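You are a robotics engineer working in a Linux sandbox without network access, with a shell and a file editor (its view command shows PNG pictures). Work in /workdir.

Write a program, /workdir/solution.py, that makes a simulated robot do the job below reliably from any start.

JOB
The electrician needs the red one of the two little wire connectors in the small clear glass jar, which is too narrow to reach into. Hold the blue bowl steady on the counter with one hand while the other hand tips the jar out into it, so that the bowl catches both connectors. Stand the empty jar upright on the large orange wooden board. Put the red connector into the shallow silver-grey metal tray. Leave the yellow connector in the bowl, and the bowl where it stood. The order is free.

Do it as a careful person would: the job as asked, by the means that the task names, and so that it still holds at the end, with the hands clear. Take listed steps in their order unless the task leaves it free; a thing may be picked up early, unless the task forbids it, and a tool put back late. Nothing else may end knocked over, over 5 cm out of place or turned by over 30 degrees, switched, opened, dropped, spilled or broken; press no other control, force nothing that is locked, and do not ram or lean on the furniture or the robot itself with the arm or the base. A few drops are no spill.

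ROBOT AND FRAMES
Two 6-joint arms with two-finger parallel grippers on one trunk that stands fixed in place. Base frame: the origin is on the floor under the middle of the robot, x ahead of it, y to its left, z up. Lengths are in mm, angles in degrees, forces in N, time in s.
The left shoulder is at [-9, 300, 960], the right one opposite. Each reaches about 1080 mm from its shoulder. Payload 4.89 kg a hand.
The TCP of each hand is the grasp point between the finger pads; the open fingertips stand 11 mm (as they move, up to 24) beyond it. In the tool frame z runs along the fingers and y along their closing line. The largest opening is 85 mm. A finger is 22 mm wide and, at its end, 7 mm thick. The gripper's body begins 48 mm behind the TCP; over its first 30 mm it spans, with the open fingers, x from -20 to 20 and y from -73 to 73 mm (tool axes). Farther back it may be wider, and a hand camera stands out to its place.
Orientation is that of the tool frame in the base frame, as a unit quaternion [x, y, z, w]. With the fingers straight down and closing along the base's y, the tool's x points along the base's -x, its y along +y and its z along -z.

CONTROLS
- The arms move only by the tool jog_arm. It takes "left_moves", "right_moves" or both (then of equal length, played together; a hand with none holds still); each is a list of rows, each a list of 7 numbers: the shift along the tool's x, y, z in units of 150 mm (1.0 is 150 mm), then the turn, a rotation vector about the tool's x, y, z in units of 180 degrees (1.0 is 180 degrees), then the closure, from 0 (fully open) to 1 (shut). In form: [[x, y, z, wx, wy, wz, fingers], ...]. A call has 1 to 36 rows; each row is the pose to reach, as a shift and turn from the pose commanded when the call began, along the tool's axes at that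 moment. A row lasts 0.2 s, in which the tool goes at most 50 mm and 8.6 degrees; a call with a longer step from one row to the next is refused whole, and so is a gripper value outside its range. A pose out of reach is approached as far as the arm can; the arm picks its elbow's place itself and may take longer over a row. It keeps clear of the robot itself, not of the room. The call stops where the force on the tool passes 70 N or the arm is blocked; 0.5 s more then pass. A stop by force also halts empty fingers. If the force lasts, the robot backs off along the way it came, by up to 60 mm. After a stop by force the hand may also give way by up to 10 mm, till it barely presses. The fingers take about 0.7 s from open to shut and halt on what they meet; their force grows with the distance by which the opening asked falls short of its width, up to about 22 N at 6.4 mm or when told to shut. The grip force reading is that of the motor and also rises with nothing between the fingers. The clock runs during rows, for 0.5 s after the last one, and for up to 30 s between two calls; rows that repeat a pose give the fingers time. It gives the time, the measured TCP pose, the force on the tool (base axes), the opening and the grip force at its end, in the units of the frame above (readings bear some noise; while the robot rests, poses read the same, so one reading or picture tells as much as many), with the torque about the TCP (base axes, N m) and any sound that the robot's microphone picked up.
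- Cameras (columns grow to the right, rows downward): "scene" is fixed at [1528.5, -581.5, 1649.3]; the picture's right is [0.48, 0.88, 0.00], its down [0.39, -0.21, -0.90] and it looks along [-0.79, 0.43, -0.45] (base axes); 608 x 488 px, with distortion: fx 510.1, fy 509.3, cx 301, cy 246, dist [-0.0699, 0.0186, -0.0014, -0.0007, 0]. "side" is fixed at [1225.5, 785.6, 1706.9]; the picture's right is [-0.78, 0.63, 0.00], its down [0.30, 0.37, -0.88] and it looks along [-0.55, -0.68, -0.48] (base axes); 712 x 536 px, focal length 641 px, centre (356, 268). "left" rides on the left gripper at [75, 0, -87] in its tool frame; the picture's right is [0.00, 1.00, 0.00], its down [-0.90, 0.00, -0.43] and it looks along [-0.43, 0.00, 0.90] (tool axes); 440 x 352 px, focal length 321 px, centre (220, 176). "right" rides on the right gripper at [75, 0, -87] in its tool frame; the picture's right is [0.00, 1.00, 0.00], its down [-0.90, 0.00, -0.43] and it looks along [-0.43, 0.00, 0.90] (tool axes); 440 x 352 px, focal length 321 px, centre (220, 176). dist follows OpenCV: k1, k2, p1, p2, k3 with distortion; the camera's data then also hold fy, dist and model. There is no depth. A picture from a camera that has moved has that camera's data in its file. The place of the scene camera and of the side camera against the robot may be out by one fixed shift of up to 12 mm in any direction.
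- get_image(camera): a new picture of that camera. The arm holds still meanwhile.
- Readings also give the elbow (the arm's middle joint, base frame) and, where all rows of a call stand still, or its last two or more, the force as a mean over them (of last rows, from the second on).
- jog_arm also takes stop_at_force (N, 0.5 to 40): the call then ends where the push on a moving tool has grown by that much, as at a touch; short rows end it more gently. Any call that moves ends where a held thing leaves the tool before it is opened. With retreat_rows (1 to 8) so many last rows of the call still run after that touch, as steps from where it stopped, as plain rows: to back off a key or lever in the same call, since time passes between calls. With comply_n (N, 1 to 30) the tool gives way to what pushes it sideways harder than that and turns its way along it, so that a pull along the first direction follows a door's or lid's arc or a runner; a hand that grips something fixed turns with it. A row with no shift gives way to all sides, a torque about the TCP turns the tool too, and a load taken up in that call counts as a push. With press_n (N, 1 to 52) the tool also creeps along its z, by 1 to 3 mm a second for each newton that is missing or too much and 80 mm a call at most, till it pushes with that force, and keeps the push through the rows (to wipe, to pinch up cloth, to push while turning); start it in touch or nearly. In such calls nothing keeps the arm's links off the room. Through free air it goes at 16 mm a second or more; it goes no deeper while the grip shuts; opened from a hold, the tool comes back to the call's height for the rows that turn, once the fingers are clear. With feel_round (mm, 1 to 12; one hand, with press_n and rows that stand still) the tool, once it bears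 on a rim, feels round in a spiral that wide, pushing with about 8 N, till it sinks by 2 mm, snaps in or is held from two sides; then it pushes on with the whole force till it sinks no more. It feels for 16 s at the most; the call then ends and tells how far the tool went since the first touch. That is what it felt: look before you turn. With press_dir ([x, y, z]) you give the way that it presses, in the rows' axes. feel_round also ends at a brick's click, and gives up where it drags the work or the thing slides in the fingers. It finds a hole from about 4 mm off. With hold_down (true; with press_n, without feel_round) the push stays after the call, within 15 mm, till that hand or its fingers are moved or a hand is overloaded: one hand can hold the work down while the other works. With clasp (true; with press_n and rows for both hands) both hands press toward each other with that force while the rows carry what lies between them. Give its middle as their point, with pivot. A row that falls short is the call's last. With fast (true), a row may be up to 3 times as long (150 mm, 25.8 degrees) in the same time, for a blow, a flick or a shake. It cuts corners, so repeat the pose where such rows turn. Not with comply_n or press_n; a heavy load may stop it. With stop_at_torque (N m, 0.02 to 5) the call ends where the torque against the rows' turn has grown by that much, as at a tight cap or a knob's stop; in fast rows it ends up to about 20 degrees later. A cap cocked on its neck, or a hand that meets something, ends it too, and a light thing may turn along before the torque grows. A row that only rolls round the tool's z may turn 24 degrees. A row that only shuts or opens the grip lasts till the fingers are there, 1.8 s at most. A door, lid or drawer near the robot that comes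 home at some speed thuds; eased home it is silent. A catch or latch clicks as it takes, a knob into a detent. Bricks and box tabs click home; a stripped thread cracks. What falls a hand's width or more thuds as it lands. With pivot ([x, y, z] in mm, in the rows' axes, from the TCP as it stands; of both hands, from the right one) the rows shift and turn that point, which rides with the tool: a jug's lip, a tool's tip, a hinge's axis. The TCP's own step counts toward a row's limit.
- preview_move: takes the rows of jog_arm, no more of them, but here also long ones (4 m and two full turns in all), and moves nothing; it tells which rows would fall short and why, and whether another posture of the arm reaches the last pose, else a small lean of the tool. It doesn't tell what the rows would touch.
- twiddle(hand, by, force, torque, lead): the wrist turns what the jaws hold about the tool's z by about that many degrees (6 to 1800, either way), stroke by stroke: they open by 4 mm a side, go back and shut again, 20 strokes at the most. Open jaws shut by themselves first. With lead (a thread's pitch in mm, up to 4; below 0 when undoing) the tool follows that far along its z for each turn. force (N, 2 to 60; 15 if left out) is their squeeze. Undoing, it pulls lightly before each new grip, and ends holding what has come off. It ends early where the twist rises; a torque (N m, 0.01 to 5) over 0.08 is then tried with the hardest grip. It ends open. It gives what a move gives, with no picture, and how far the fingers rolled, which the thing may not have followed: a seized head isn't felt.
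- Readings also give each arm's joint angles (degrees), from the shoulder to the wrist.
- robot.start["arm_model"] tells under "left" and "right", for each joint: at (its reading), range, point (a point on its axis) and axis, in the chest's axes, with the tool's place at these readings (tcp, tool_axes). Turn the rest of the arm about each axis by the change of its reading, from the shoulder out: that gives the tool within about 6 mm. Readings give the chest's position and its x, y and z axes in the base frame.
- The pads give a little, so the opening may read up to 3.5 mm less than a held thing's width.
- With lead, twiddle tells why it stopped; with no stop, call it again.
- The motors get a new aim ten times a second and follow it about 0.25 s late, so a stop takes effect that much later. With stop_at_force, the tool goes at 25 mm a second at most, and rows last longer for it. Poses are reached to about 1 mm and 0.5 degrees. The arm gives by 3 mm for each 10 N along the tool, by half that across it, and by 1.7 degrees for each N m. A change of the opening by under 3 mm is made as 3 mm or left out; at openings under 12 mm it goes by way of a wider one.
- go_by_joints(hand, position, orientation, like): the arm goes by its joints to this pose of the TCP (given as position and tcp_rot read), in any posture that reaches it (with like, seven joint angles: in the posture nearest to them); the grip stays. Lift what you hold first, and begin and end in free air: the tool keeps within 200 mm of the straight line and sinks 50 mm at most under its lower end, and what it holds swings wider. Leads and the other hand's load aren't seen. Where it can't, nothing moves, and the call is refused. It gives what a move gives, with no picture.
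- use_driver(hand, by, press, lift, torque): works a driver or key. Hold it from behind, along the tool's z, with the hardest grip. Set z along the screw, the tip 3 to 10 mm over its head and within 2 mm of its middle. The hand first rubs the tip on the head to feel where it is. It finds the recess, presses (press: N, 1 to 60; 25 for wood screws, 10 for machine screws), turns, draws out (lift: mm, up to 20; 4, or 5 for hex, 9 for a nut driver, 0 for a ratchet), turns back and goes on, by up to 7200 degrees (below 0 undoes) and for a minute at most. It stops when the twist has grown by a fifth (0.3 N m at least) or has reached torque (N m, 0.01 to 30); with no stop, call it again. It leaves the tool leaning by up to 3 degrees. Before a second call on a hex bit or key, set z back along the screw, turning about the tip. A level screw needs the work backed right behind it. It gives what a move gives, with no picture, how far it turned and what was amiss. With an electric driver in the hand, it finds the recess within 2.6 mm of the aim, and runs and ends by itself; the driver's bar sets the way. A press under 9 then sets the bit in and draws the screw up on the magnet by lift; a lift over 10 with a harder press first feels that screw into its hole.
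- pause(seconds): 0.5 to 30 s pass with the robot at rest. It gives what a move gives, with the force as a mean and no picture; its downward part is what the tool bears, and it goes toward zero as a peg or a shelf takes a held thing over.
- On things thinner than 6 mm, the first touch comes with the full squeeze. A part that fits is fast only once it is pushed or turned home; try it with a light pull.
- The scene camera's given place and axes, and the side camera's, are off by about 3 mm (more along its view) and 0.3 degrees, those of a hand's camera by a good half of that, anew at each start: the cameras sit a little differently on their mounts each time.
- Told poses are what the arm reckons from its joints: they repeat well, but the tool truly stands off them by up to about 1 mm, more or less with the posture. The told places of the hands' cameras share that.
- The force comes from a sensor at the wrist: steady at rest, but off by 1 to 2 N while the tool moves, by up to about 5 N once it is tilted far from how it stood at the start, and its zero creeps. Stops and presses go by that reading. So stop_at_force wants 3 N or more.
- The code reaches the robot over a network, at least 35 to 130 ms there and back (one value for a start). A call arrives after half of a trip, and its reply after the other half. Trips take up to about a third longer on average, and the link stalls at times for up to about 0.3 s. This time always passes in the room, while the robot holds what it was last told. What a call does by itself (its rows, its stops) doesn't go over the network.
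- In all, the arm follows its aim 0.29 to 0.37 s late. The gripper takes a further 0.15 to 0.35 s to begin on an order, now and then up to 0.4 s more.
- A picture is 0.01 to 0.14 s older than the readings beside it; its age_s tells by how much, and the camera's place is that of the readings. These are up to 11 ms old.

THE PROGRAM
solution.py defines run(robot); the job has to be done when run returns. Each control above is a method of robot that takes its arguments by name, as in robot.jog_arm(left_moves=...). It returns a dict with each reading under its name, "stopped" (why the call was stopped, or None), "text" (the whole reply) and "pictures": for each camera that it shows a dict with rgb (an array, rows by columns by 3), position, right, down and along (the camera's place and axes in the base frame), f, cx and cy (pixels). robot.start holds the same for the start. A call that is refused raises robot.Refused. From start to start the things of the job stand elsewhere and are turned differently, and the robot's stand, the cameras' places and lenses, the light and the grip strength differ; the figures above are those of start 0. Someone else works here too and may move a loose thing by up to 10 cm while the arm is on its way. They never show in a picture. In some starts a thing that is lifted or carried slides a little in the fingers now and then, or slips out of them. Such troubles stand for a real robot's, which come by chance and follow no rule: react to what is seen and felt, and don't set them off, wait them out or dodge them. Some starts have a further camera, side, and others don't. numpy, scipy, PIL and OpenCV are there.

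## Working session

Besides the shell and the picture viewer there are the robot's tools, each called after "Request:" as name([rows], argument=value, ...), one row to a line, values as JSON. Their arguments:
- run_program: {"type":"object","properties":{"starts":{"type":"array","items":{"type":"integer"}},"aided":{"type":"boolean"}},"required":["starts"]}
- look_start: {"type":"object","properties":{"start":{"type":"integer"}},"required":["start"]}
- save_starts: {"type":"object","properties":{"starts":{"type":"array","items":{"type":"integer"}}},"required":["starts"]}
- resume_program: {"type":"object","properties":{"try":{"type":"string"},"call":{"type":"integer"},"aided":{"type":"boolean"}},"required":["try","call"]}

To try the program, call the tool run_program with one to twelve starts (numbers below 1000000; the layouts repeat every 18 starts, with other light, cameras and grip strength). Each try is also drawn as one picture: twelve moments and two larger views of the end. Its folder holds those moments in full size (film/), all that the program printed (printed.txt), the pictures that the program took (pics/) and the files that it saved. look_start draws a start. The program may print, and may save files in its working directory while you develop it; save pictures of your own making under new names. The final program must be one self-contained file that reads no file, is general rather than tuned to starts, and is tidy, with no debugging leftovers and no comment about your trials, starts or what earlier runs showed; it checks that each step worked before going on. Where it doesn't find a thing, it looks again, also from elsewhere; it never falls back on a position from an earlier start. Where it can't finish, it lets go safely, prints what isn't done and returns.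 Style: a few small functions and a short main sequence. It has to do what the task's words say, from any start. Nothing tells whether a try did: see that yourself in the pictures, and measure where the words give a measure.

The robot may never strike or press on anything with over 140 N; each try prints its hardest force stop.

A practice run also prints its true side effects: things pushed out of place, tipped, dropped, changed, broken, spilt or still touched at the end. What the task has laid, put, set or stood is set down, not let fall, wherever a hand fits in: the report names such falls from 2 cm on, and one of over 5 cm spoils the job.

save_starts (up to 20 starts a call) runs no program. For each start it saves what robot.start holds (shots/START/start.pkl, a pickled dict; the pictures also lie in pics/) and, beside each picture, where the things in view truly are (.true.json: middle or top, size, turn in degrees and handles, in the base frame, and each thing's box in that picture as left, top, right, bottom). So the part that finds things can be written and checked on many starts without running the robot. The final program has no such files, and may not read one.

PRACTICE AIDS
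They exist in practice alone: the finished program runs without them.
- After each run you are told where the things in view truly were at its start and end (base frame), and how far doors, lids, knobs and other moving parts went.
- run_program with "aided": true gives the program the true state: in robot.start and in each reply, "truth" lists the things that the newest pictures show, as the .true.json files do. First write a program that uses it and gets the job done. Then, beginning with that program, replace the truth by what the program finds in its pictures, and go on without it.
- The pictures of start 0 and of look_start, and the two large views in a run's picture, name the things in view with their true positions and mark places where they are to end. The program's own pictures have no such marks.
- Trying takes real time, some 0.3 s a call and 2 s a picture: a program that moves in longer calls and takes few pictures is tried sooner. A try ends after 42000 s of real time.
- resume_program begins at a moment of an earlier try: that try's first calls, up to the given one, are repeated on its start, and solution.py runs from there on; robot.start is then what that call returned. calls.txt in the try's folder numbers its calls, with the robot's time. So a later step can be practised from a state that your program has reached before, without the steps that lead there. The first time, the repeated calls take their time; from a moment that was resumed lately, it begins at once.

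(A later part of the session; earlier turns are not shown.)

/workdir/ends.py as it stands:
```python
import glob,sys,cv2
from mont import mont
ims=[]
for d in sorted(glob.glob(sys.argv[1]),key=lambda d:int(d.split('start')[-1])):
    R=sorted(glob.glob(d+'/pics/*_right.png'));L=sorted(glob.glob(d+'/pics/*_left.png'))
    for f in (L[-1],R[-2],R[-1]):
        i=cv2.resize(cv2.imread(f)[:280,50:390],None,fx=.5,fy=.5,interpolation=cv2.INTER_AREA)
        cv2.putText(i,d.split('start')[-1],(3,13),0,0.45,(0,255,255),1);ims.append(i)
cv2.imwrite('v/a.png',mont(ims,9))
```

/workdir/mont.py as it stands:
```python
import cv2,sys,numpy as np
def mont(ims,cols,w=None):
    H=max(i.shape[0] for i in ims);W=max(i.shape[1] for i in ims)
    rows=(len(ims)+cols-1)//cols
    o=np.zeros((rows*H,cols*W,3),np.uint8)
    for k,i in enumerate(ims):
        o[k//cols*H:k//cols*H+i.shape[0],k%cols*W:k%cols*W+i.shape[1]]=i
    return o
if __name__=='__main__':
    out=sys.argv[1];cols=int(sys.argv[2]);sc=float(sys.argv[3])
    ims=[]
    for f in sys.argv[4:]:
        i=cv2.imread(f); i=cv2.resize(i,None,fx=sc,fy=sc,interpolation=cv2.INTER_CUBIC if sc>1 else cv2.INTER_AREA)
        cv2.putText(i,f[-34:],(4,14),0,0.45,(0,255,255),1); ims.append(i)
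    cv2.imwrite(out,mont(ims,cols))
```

View /workdir/v/a.png

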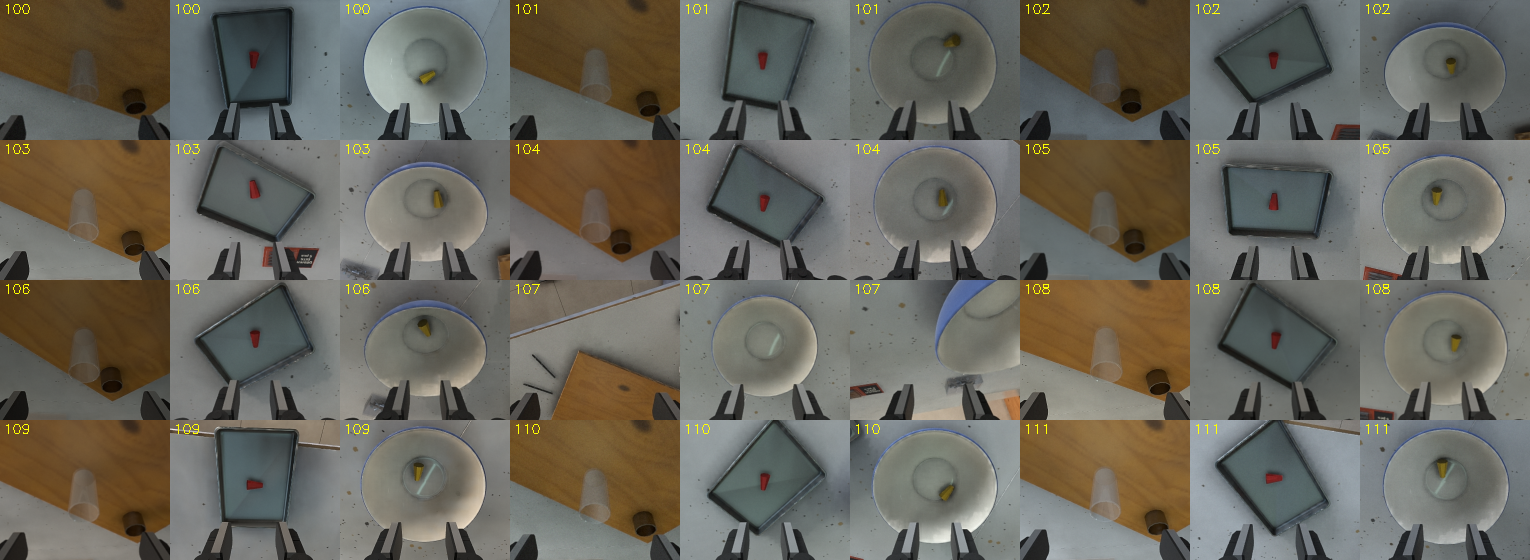

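View /workdir/v/b.png

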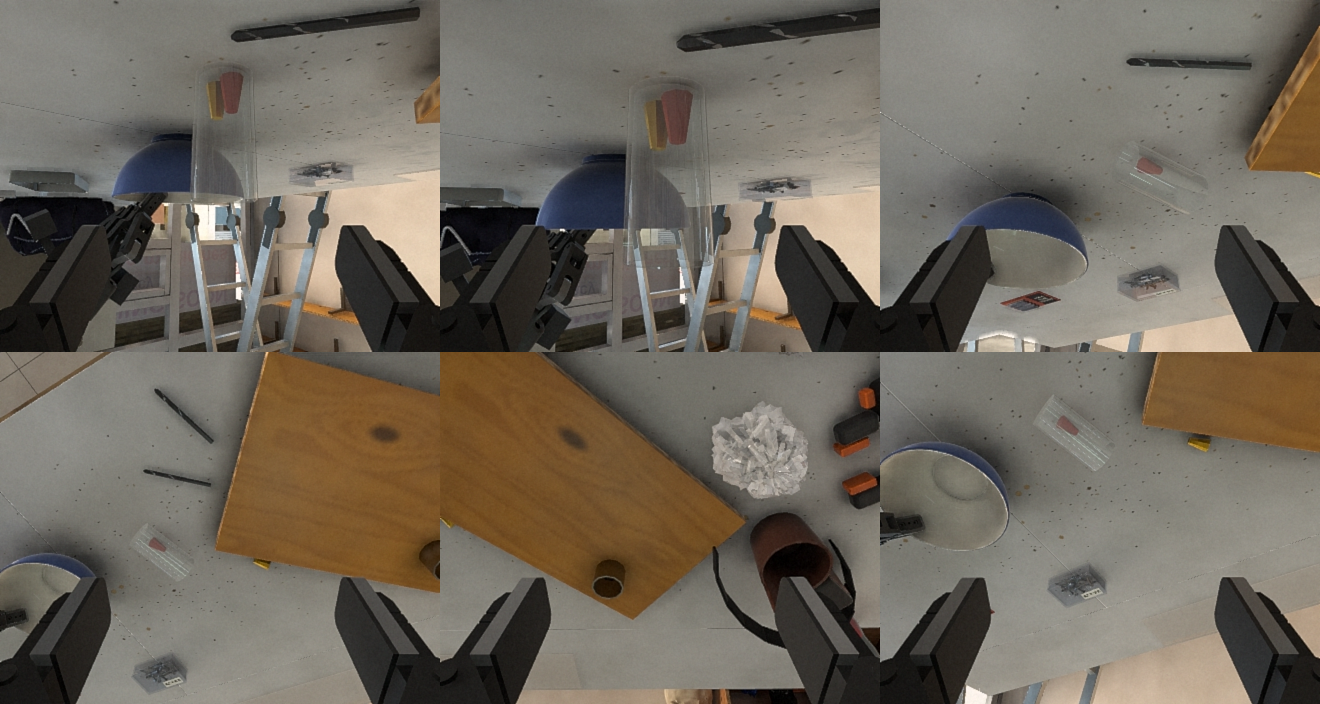

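Request:
run_program(starts=[112,113,114,115,116,117,125,130,131,132,133,134], aided=false)

```text
start 112: the program ran to its end; ended at 185 s after 97 calls; force stops 0; side effects: none; picture: runs/023_start112/film.png
truly, at the start (base frame, mm): cereal bowl middle [794.0, -128.0, 1094.0], turned 180.0 degrees; small jar middle [710.0, 200.0, 1103.0], turned -90.0 degrees; veneered shelf board middle [848.0, 505.0, 1084.0], turned -130.0 degrees; wire connector middle [710.0, 208.0, 1076.0], turned -90.0 degrees; drip tray middle [731.0, -416.0, 1071.0], turned -58.0 degrees; wire connector middle [710.0, 192.0, 1076.0], turned -90.0 degrees
truly, at the end (base frame, mm): cereal bowl middle [797.0, -124.0, 1094.0], turned 174.0 degrees; small jar middle [867.0, 483.0, 1135.0], turned -53.0 degrees; veneered shelf board middle [848.0, 505.0, 1084.0], turned -130.0 degrees; wire connector middle [731.0, -420.0, 1070.0], turned 77.0 degrees; drip tray middle [731.0, -416.0, 1071.0], turned -58.0 degrees; wire connector middle [776.0, -121.0, 1074.0], turned -60.0 degrees; plywood offcut middle [846.0, 517.0, 1068.0], turned -132.0 degrees; steel pipe sleeve middle [961.0, 547.0, 1109.0], turned -90.0 degrees; bit pack middle [1000.0, -200.0, 1065.0], turned -90.0 degrees; drill bit middle [648.0, 323.0, 1063.0], turned -160.0 degrees; drill bit middle [711.0, 275.0, 1063.0], turned -130.0 degrees; wall plug bag middle [783.0, 735.0, 1107.0], turned -130.0 degrees; screw case middle [1030.0, 50.0, 1074.0], turned -90.0 degrees; screw bag middle [639.0, 732.0, 1080.0], turned -125.0 degrees; tool belt middle [964.0, 804.0, 1122.0], turned -132.0 degrees; first bar clamp release middle [726.0, 852.0, 1072.0], slid to -0.0 (shut 0.0, open 5.0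)
truly, parts that move: first bar clamp release slides from 0 (shut) to 5 (open) mm: -0 at the start, -0 to -0 on the way, -0 at the end
Done.

start 113: the program ran to its end; ended at 145 s after 81 calls; force stops 0; side effects: none; picture: runs/023_start113/film.png
truly, at the start (base frame, mm): cereal bowl middle [760.0, -222.0, 1094.0], turned -4.0 degrees; small jar middle [610.0, 0.0, 1103.0], turned -90.0 degrees; veneered shelf board middle [748.0, 305.0, 1084.0], turned -130.0 degrees; wire connector middle [610.0, 8.0, 1076.0], turned -90.0 degrees; drip tray middle [595.0, -620.0, 1071.0], turned 140.0 degrees; wire connector middle [610.0, -8.0, 1076.0], turned -90.0 degrees; drill bit middle [548.0, 123.0, 1063.0], turned -160.0 degrees; drill bit middle [611.0, 75.0, 1063.0], turned -130.0 degrees
truly, at the end (base frame, mm): cereal bowl middle [762.0, -221.0, 1094.0], turned -6.0 degrees; small jar middle [748.0, 265.0, 1135.0], turned -50.0 degrees; veneered shelf board middle [748.0, 305.0, 1084.0], turned -130.0 degrees; wire connector middle [592.0, -620.0, 1070.0], turned 81.0 degrees; drip tray middle [595.0, -620.0, 1071.0], turned 140.0 degrees; wire connector middle [759.0, -201.0, 1074.0], turned 56.0 degrees; screw case middle [930.0, -150.0, 1074.0], turned -90.0 degrees; steel pipe sleeve middle [861.0, 347.0, 1109.0], turned -90.0 degrees; bit pack middle [900.0, -400.0, 1065.0], turned -90.0 degrees; drill bit middle [548.0, 123.0, 1063.0], turned -160.0 degrees; drill bit middle [611.0, 75.0, 1063.0], turned -130.0 degrees; wall plug bag middle [683.0, 535.0, 1107.0], turned -130.0 degrees; screw bag middle [539.0, 532.0, 1080.0], turned -125.0 degrees; tool belt middle [864.0, 604.0, 1122.0], turned -132.0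 degrees
truly, parts that move: first bar clamp jaw slides from -44 (shut) to 130 (open) mm: 0 at the start, 0 to 0 on the way, 0 at the end
Done.

start 114: the program ran to its end; ended at 133 s after 72 calls; force stops 0; side effects: none; picture: runs/023_start114/film.png
truly, at the start (base frame, mm): cereal bowl middle [773.0, -178.0, 1094.0], turned 45.0 degrees; small jar middle [710.0, 100.0, 1103.0], turned -90.0 degrees; veneered shelf board middle [848.0, 405.0, 1084.0], turned -130.0 degrees; wire connector middle [710.0, 108.0, 1076.0], turned -90.0 degrees; drip tray middle [685.0, -394.0, 1071.0], turned 161.0 degrees; wire connector middle [710.0, 92.0, 1076.0], turned -90.0 degrees; drill bit middle [648.0, 223.0, 1063.0], turned -160.0 degrees
truly, at the end (base frame, mm): cereal bowl middle [777.0, -178.0, 1094.0], turned 42.0 degrees; small jar middle [844.0, 351.0, 1135.0], turned -54.0 degrees; veneered shelf board middle [848.0, 405.0, 1084.0], turned -130.0 degrees; wire connector middle [686.0, -397.0, 1070.0], turned -90.0 degrees; drip tray middle [685.0, -394.0, 1071.0], turned 161.0 degrees; wire connector middle [753.0, -180.0, 1074.0], turned -144.0 degrees; steel pipe sleeve middle [961.0, 447.0, 1109.0], turned -90.0 degrees; drill bit middle [648.0, 223.0, 1063.0], turned -160.0 degrees; drill bit middle [711.0, 176.0, 1063.0], turned -130.0 degrees; bit pack middle [1000.0, -300.0, 1065.0], turned -90.0 degrees; wall plug bag middle [783.0, 635.0, 1107.0], turned -130.0 degrees; screw case middle [1030.0, -50.0, 1074.0], turned -90.0 degrees; screw bag middle [639.0, 632.0, 1080.0], turned -125.0 degrees; first bar clamp release middle [726.0, 753.0, 1072.0], slid to -0.0 (shut 0.0, open 5.0)
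truly, parts that move: first bar clamp release slides from 0 (shut) to 5 (open) mm: -0 at the start, -0 to -0 on the way, -0 at the end
Done.

start 115: the program ran to its end; ended at 144 s after 82 calls; force stops 0; side effects: none; picture: runs/023_start115/film.png
truly, at the start (base frame, mm): cereal bowl middle [644.0, 24.0, 1094.0], turned 130.0 degrees; small jar middle [710.0, 200.0, 1103.0], turned -90.0 degrees; veneered shelf board middle [848.0, 505.0, 1084.0], turned -130.0 degrees; wire connector middle [710.0, 208.0, 1076.0], turned -90.0 degrees; drip tray middle [804.0, -449.0, 1071.0], turned -106.0 degrees; wire connector middle [710.0, 192.0, 1076.0], turned -90.0 degrees
truly, at the end (base frame, mm): cereal bowl middle [647.0, 25.0, 1094.0], turned 127.0 degrees; small jar middle [868.0, 485.0, 1135.0], turned -60.0 degrees; veneered shelf board middle [848.0, 505.0, 1084.0], turned -130.0 degrees; wire connector middle [801.0, -452.0, 1070.0], turned 85.0 degrees; drip tray middle [804.0, -449.0, 1071.0], turned -106.0 degrees; wire connector middle [646.0, 37.0, 1074.0], turned 17.0 degrees; steel pipe sleeve middle [961.0, 547.0, 1109.0], turned -90.0 degrees; drill bit middle [648.0, 323.0, 1063.0], turned -160.0 degrees; drill bit middle [711.0, 275.0, 1063.0], turned -130.0 degrees; wall plug bag middle [783.0, 735.0, 1107.0], turned -130.0 degrees; screw bag middle [639.0, 732.0, 1080.0], turned -125.0 degrees; screw case middle [1030.0, 50.0, 1074.0], turned -90.0 degrees; tool belt middle [964.0, 804.0, 1122.0], turned -132.0 degrees
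Done.

start 116: the program ran to its end; ended at 142 s after 77 calls; force stops 0; side effects: none; picture: runs/023_start116/film.png
truly, at the start (base frame, mm): cereal bowl middle [698.0, -124.0, 1094.0], turned -174.0 degrees; small jar middle [660.0, 50.0, 1103.0], turned -90.0 degrees; veneered shelf board middle [798.0, 355.0, 1084.0], turned -130.0 degrees; wire connector middle [660.0, 58.0, 1076.0], turned -90.0 degrees; drip tray middle [637.0, -608.0, 1071.0], turned -134.0 degrees; wire connector middle [660.0, 42.0, 1076.0], turned -90.0 degrees; drill bit middle [598.0, 173.0, 1063.0], turned -160.0 degrees; drill bit middle [661.0, 125.0, 1063.0], turned -130.0 degrees
truly, at the end (base frame, mm): cereal bowl middle [700.0, -124.0, 1094.0], turned -176.0 degrees; small jar middle [795.0, 305.0, 1135.0], turned -52.0 degrees; veneered shelf board middle [798.0, 355.0, 1084.0], turned -130.0 degrees; wire connector middle [637.0, -610.0, 1070.0], turned 82.0 degrees; drip tray middle [637.0, -608.0, 1071.0], turned -134.0 degrees; wire connector middle [720.0, -129.0, 1074.0], turned 2.0 degrees; steel pipe sleeve middle [911.0, 397.0, 1109.0], turned -90.0 degrees; drill bit middle [598.0, 173.0, 1063.0], turned -160.0 degrees; drill bit middle [661.0, 125.0, 1063.0], turned -130.0 degrees; screw case middle [980.0, -100.0, 1074.0], turned -90.0 degrees; wall plug bag middle [733.0, 585.0, 1107.0], turned -130.0 degrees; screw bag middle [589.0, 582.0, 1080.0], turned -125.0 degrees; bit pack middle [950.0, -350.0, 1065.0], turned -90.0 degrees; tool belt middle [914.0, 654.0, 1122.0], turned -132.0 degrees
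truly, parts that move: first bar clamp jaw slides from -44 (shut) to 130 (open) mm: 0 at the start, 0 to 0 on the way, 0 at the end
Done.

start 117: the program ran to its end; ended at 171 s after 89 calls; force stops 0; side effects: none; picture: runs/023_start117/film.png
truly, at the start (base frame, mm): cereal bowl middle [707.0, -115.0, 1094.0], turned 155.0 degrees; small jar middle [710.0, 50.0, 1103.0], turned -90.0 degrees; veneered shelf board middle [848.0, 355.0, 1084.0], turned -130.0 degrees; wire connector middle [710.0, 58.0, 1076.0], turned -90.0 degrees; drip tray middle [799.0, -374.0, 1071.0], turned 29.0 degrees; wire connector middle [710.0, 42.0, 1076.0], turned -90.0 degrees; drill bit middle [648.0, 173.0, 1063.0], turned -160.0 degrees
truly, at the end (base frame, mm): cereal bowl middle [709.0, -115.0, 1094.0], turned 153.0 degrees; small jar middle [841.0, 302.0, 1135.0], turned -54.0 degrees; veneered shelf board middle [848.0, 355.0, 1084.0], turned -130.0 degrees; wire connector middle [808.0, -373.0, 1070.0], turned -176.0 degrees; drip tray middle [799.0, -374.0, 1071.0], turned 29.0 degrees; wire connector middle [703.0, -119.0, 1074.0], turned -137.0 degrees; plywood offcut middle [846.0, 367.0, 1068.0], turned -132.0 degrees; steel pipe sleeve middle [961.0, 397.0, 1109.0], turned -90.0 degrees; drill bit middle [648.0, 173.0, 1063.0], turned -160.0 degrees; drill bit middle [711.0, 125.0, 1063.0], turned -130.0 degrees; wall plug bag middle [783.0, 585.0, 1107.0], turned -130.0 degrees; screw case middle [1030.0, -100.0, 1074.0], turned -90.0 degrees; screw bag middle [639.0, 582.0, 1080.0], turned -125.0 degrees; bit pack middle [1000.0, -350.0, 1065.0], turned -90.0 degrees; first bar clamp release middle [726.0, 702.0,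 1072.0], slid to -0.0 (shut 0.0, open 5.0); tool belt middle [964.0, 654.0, 1122.0], turned -132.0 degrees
truly, parts that move: first bar clamp release slides from 0 (shut) to 5 (open) mm: -0 at the start, -0 to -0 on the way, -0 at the end
Done.

start 125: the program ran to its end; ended at 228 s after 112 calls; force stops 0; side effects: none; picture: runs/023_start125/film.png
truly, at the start (base frame, mm): cereal bowl middle [671.0, -162.0, 1094.0], turned -121.0 degrees; small jar middle [610.0, 0.0, 1103.0], turned -90.0 degrees; veneered shelf board middle [748.0, 305.0, 1084.0], turned -130.0 degrees; wire connector middle [610.0, 8.0, 1076.0], turned -90.0 degrees; drip tray middle [608.0, -553.0, 1071.0], turned 116.0 degrees; wire connector middle [610.0, -8.0, 1076.0], turned -90.0 degrees; drill bit middle [548.0, 123.0, 1063.0], turned -160.0 degrees; drill bit middle [611.0, 75.0, 1063.0], turned -130.0 degrees
truly, at the end (base frame, mm): cereal bowl middle [674.0, -161.0, 1094.0], turned -125.0 degrees; small jar middle [740.0, 263.0, 1135.0], turned -43.0 degrees; veneered shelf board middle [748.0, 305.0, 1084.0], turned -130.0 degrees; wire connector middle [611.0, -556.0, 1070.0], turned -45.0 degrees; drip tray middle [608.0, -553.0, 1071.0], turned 116.0 degrees; wire connector middle [666.0, -162.0, 1074.0], turned -80.0 degrees; plywood offcut middle [746.0, 317.0, 1068.0], turned -132.0 degrees; steel pipe sleeve middle [861.0, 347.0, 1109.0], turned -90.0 degrees; drill bit middle [548.0, 123.0, 1063.0], turned -160.0 degrees; drill bit middle [611.0, 75.0, 1063.0], turned -130.0 degrees; screw case middle [930.0, -150.0, 1074.0], turned -90.0 degrees; wall plug bag middle [683.0, 535.0, 1107.0], turned -130.0 degrees;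 screw bag middle [539.0, 532.0, 1080.0], turned -125.0 degrees; bit pack middle [900.0, -400.0, 1065.0], turned -90.0 degrees; first bar clamp release middle [626.0, 652.0, 1072.0], slid to -0.0 (shut 0.0, open 5.0); tool belt middle [864.0, 604.0, 1122.0], turned -132.0 degrees
truly, parts that move: first bar clamp release slides from 0 (shut) to 5 (open) mm: -0 at the start, -0 to -0 on the way, -0 at the end
Done.

start 130: the program ran to its end; ended at 217 s after 111 calls; force stops 0; side effects: none; picture: runs/023_start130/film.png
truly, at the start (base frame, mm): cereal bowl middle [794.0, -128.0, 1094.0], turned 180.0 degrees; small jar middle [710.0, 200.0, 1103.0], turned -90.0 degrees; veneered shelf board middle [848.0, 505.0, 1084.0], turned -130.0 degrees; wire connector middle [710.0, 208.0, 1076.0], turned -90.0 degrees; drip tray middle [731.0, -416.0, 1071.0], turned -58.0 degrees; wire connector middle [710.0, 192.0, 1076.0], turned -90.0 degrees
truly, at the end (base frame, mm): cereal bowl middle [799.0, -126.0, 1094.0], turned 175.0 degrees; small jar middle [867.0, 484.0, 1135.0], turned -63.0 degrees; veneered shelf board middle [848.0, 505.0, 1084.0], turned -130.0 degrees; wire connector middle [733.0, -421.0, 1070.0], turned -103.0 degrees; drip tray middle [731.0, -416.0, 1071.0], turned -58.0 degrees; wire connector middle [779.0, -114.0, 1074.0], turned 104.0 degrees; steel pipe sleeve middle [961.0, 547.0, 1109.0], turned -90.0 degrees; bit pack middle [1000.0, -200.0, 1065.0], turned -90.0 degrees; drill bit middle [648.0, 323.0, 1063.0], turned -160.0 degrees; drill bit middle [711.0, 275.0, 1063.0], turned -130.0 degrees; wall plug bag middle [783.0, 735.0, 1107.0], turned -130.0 degrees; screw case middle [1030.0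, 50.0, 1074.0], turned -90.0 degrees; screw bag middle [639.0, 732.0, 1080.0], turned -125.0 degrees; tool belt middle [964.0, 804.0, 1122.0], turned -132.0 degrees
truly, parts that move: first bar clamp jaw slides from -44 (shut) to 130 (open) mm: 0 at the start, 0 to 0 on the way, 0 at the end
Done.

start 131: the program ran to its end; ended at 270 s after 133 calls; force stops 0; side effects: none; picture: runs/023_start131/film.png
truly, at the start (base frame, mm): cereal bowl middle [760.0, -222.0, 1094.0], turned -4.0 degrees; small jar middle [610.0, 0.0, 1103.0], turned -90.0 degrees; veneered shelf board middle [748.0, 305.0, 1084.0], turned -130.0 degrees; wire connector middle [610.0, 8.0, 1076.0], turned -90.0 degrees; drip tray middle [595.0, -620.0, 1071.0], turned 140.0 degrees; wire connector middle [610.0, -8.0, 1076.0], turned -90.0 degrees; drill bit middle [548.0, 123.0, 1063.0], turned -160.0 degrees; drill bit middle [611.0, 75.0, 1063.0], turned -130.0 degrees
truly, at the end (base frame, mm): cereal bowl middle [764.0, -229.0, 1094.0], turned -4.0 degrees; small jar middle [746.0, 258.0, 1135.0], turned -45.0 degrees; veneered shelf board middle [748.0, 305.0, 1084.0], turned -130.0 degrees; wire connector middle [596.0, -622.0, 1070.0], turned -114.0 degrees; drip tray middle [595.0, -620.0, 1071.0], turned 140.0 degrees; wire connector middle [760.0, -251.0, 1074.0], turned -58.0 degrees; plywood offcut middle [746.0, 317.0, 1068.0], turned -132.0 degrees; screw case middle [930.0, -150.0, 1074.0], turned -90.0 degrees; steel pipe sleeve middle [861.0, 347.0, 1109.0], turned -90.0 degrees; bit pack middle [900.0, -400.0, 1065.0], turned -90.0 degrees; drill bit middle [548.0, 123.0, 1063.0], turned -160.0 degrees; drill bit middle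 [611.0, 75.0, 1063.0], turned -130.0 degrees; wall plug bag middle [683.0, 535.0, 1107.0], turned -130.0 degrees; screw bag middle [539.0, 532.0, 1080.0], turned -125.0 degrees; first bar clamp release middle [626.0, 652.0, 1072.0], slid to -0.0 (shut 0.0, open 5.0); tool belt middle [864.0, 604.0, 1122.0], turned -132.0 degrees
truly, parts that move: first bar clamp release slides from 0 (shut) to 5 (open) mm: -0 at the start, -0 to -0 on the way, -0 at the end
sort_connectors: the right hand was stopped or lost its hold (stopped in row 4 (right hand): the held thing left the tool; the commanded pose is now the measured one)
Done.

start 132: the program ran to its end; ended at 133 s after 72 calls; force stops 0; side effects: none; picture: runs/023_start132/film.png
truly, at the start (base frame, mm): cereal bowl middle [773.0, -178.0, 1094.0], turned 45.0 degrees; small jar middle [710.0, 100.0, 1103.0], turned -90.0 degrees; veneered shelf board middle [848.0, 405.0, 1084.0], turned -130.0 degrees; wire connector middle [710.0, 108.0, 1076.0], turned -90.0 degrees; drip tray middle [685.0, -394.0, 1071.0], turned 161.0 degrees; wire connector middle [710.0, 92.0, 1076.0], turned -90.0 degrees
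truly, at the end (base frame, mm): cereal bowl middle [775.0, -178.0, 1094.0], turned 43.0 degrees; small jar middle [841.0, 352.0, 1135.0], turned -54.0 degrees; veneered shelf board middle [848.0, 405.0, 1084.0], turned -130.0 degrees; wire connector middle [685.0, -396.0, 1070.0], turned -11.0 degrees; drip tray middle [685.0, -394.0, 1071.0], turned 161.0 degrees; wire connector middle [765.0, -168.0, 1074.0], turned -135.0 degrees; steel pipe sleeve middle [961.0, 447.0, 1109.0], turned -90.0 degrees; drill bit middle [648.0, 223.0, 1063.0], turned -160.0 degrees; drill bit middle [711.0, 175.0, 1063.0], turned -130.0 degrees; bit pack middle [1000.0, -300.0, 1065.0], turned -90.0 degrees; screw case middle [1030.0, -50.0, 1074.0], turned -90.0 degrees; wall plug bag middle [783.0, 635.0, 1107.0], turned -130.0 degrees; screw bag middle [639.0, 632.0, 1080.0], turned -125.0 degrees
Done.

start 133: the program ran to its end; ended at 134 s after 74 calls; force stops 0; side effects: none; picture: runs/023_start133/film.png
truly, at the start (base frame, mm): cereal bowl middle [644.0, 24.0, 1094.0], turned 130.0 degrees; small jar middle [710.0, 200.0, 1103.0], turned -90.0 degrees; veneered shelf board middle [848.0, 505.0, 1084.0], turned -130.0 degrees; wire connector middle [710.0, 208.0, 1076.0], turned -90.0 degrees; drip tray middle [804.0, -449.0, 1071.0], turned -106.0 degrees; wire connector middle [710.0, 192.0, 1076.0], turned -90.0 degrees
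truly, at the end (base frame, mm): cereal bowl middle [647.0, 25.0, 1094.0], turned 128.0 degrees; small jar middle [870.0, 484.0, 1135.0], turned -54.0 degrees; veneered shelf board middle [848.0, 505.0, 1084.0], turned -130.0 degrees; wire connector middle [798.0, -447.0, 1070.0], turned -94.0 degrees; drip tray middle [804.0, -449.0, 1071.0], turned -106.0 degrees; wire connector middle [622.0, 19.0, 1074.0], turned 10.0 degrees; plywood offcut middle [846.0, 517.0, 1068.0], turned -132.0 degrees; steel pipe sleeve middle [961.0, 547.0, 1109.0], turned -90.0 degrees; drill bit middle [648.0, 323.0, 1063.0], turned -160.0 degrees; drill bit middle [711.0, 276.0, 1063.0], turned -130.0 degrees; wall plug bag middle [783.0, 735.0, 1107.0], turned -130.0 degrees; screw bag middle [639.0, 732.0, 1080.0], turned -125.0 degrees; screw case middle [1030.0, 50.0, 1074.0], turned -90.0 degrees; tool belt middle [964.0, 804.0, 1122.0], turned -132.0 degrees; first bar clamp release middle [726.0, 853.0, 1072.0], slid to -0.0 (shut 0.0, open 5.0)
truly, parts that move: first bar clamp release slides from 0 (shut) to 5 (open) mm: -0 at the start, -0 to -0 on the way, -0 at the end
Done.

start 134: the program ran to its end; ended at 223 s after 111 calls; force stops 0; side effects: none; picture: runs/023_start134/film.png
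truly, at the start (base frame, mm): cereal bowl middle [698.0, -124.0, 1094.0], turned -174.0 degrees; small jar middle [660.0, 50.0, 1103.0], turned -90.0 degrees; veneered shelf board middle [798.0, 355.0, 1084.0], turned -130.0 degrees; wire connector middle [660.0, 58.0, 1076.0], turned -90.0 degrees; drip tray middle [637.0, -608.0, 1071.0], turned -134.0 degrees; wire connector middle [660.0, 42.0, 1076.0], turned -90.0 degrees; drill bit middle [598.0, 173.0, 1063.0], turned -160.0 degrees; drill bit middle [661.0, 125.0, 1063.0], turned -130.0 degrees
truly, at the end (base frame, mm): cereal bowl middle [699.0, -121.0, 1094.0], turned -176.0 degrees; small jar middle [791.0, 311.0, 1135.0], turned -48.0 degrees; veneered shelf board middle [798.0, 355.0, 1084.0], turned -130.0 degrees; wire connector middle [637.0, -612.0, 1070.0], turned 166.0 degrees; drip tray middle [637.0, -608.0, 1071.0], turned -134.0 degrees; wire connector middle [685.0, -107.0, 1074.0], turned -63.0 degrees; steel pipe sleeve middle [911.0, 397.0, 1109.0], turned -90.0 degrees; drill bit middle [598.0, 173.0, 1063.0], turned -160.0 degrees; drill bit middle [661.0, 125.0, 1063.0], turned -130.0 degrees; screw case middle [980.0, -100.0, 1074.0], turned -90.0 degrees; wall plug bag middle [733.0, 585.0, 1107.0], turned -130.0 degrees; screw bag middle [589.0, 582.0, 1080.0], turned -125.0 degrees; bit pack middle [950.0, -350.0, 1065.0], turned -90.0 degrees; first bar clamp release middle [676.0, 702.0, 1072.0], slid to -0.0 (shut 0.0, open 5.0); tool belt middle [914.0, 654.0, 1122.0], turned -132.0 degrees
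truly, parts that move: first bar clamp release slides from 0 (shut) to 5 (open) mm: -0 at the start, -0 to -0 on the way, -0 at the end; first bar clamp jaw slides from -44 (shut) to 130 (open) mm: 0 at the start, 0 to 0 on the way, 0 at the end; far first counter drawer slides from 0 (shut) to 300 (open) mm: 0 at the start, 0 to 0 on the way, 0 at the end
Done.
```

```bash
cd /workdir && python ends.py 'runs/023_*'; cmp solution.py runs/023_start134/solution.py && cmp solution.py runs/022_start100/solution.py && echo same; grep -n '#' solution.py | cut -c1-150; python - <<'E'
import glob,cv2
from mont import mont
R=sorted(glob.glob('/workdir/runs/023_start131/pics/*_right.png'))
ims=[]
for f in R[-24:]:
    i=cv2.resize(cv2.imread(f)[:280,50:390],None,fx=.5,fy=.5,interpolation=cv2.INTER_AREA);cv2.putText(i,f[-13:-10],(3,13),0,0.45,(0,255,255),1);ims.append(i)
cv2.imwrite('/workdir/v/b.png',mont(ims,8))
E
```

```text
same
18:CAMERA = np.array([75, 0, -87.0])           # in the tool frame
19:SIGHT = np.array([-0.29, 0, 0.957])         # a line of sight that passes clear of the fingers
20:COUNTER = 1060.0                            # all heights below are over the counter
22:JAR_LEAN = 55                               # of the tool while the jar in it is upright
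27:# A connector's least tint, and the largest share of the other tint in it: in the open and behind glass.
30:# Roll and lean of the tool, and the place of the jar's mouth: beyond, left of and over the bowl.
45:# ---------------------------------------------------------------- geometry
129:# ---------------------------------------------------------------- seeing
320:# For each thing: the hand that looks, the finder, how far off the expected place it may be found without a
321:# further look, and that look (height aimed at, distance, lean, and a shift aside to see past the held jar).
330:# ---------------------------------------------------------------- planning a grip on a connector
395:# ---------------------------------------------------------------- the robot
482:# ---------------------------------------------------------------- steps
```

View /workdir/v/a.png

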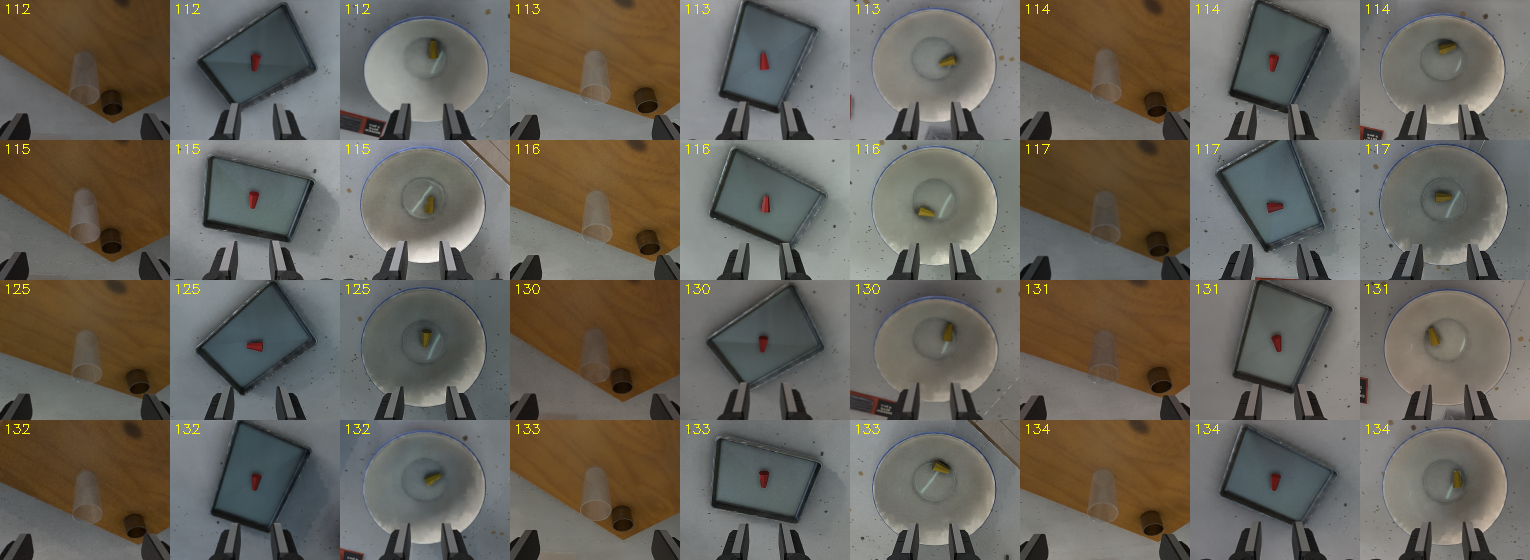

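View /workdir/v/b.png

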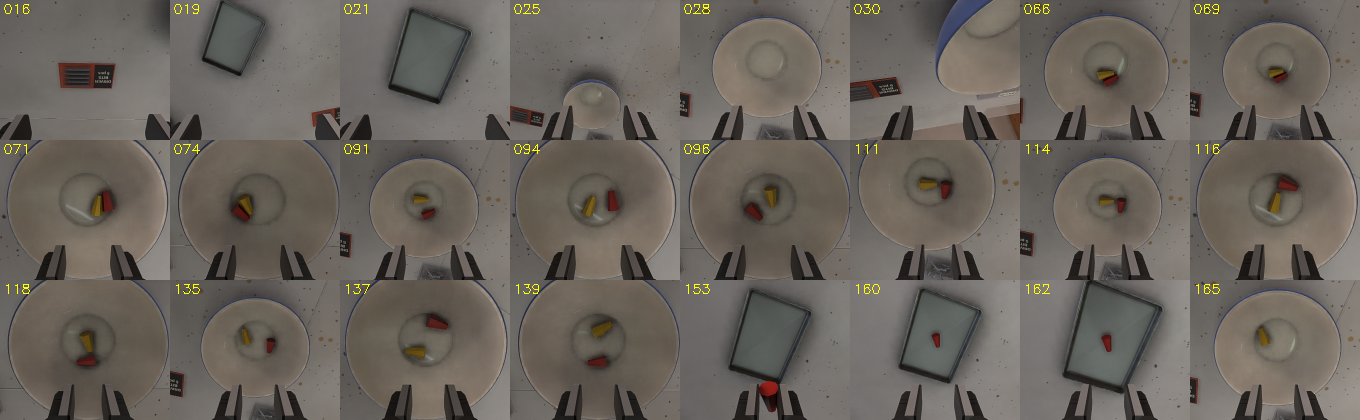

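View /workdir/runs/023_start131/film.png

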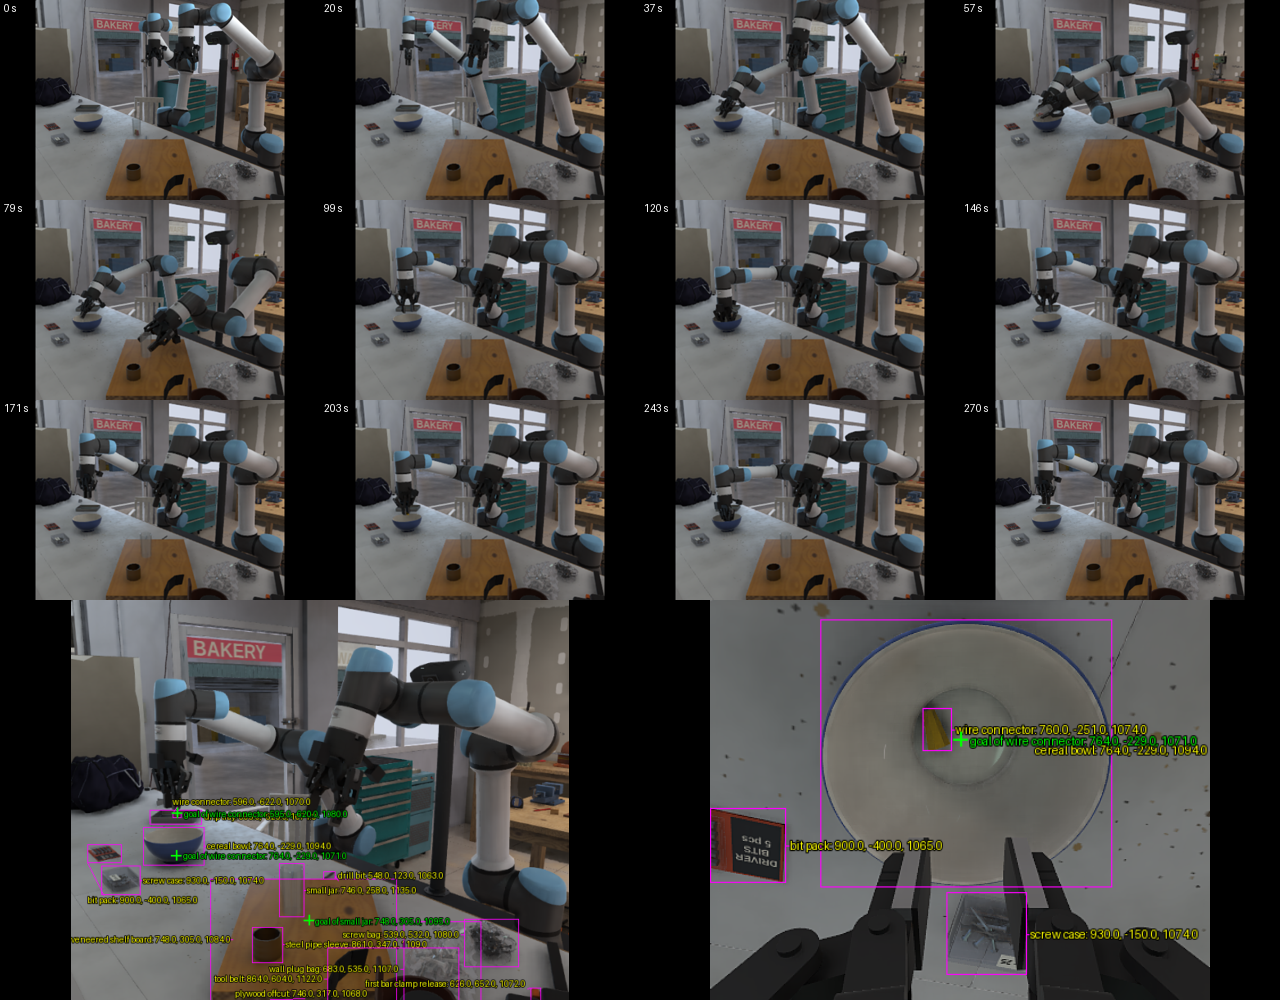

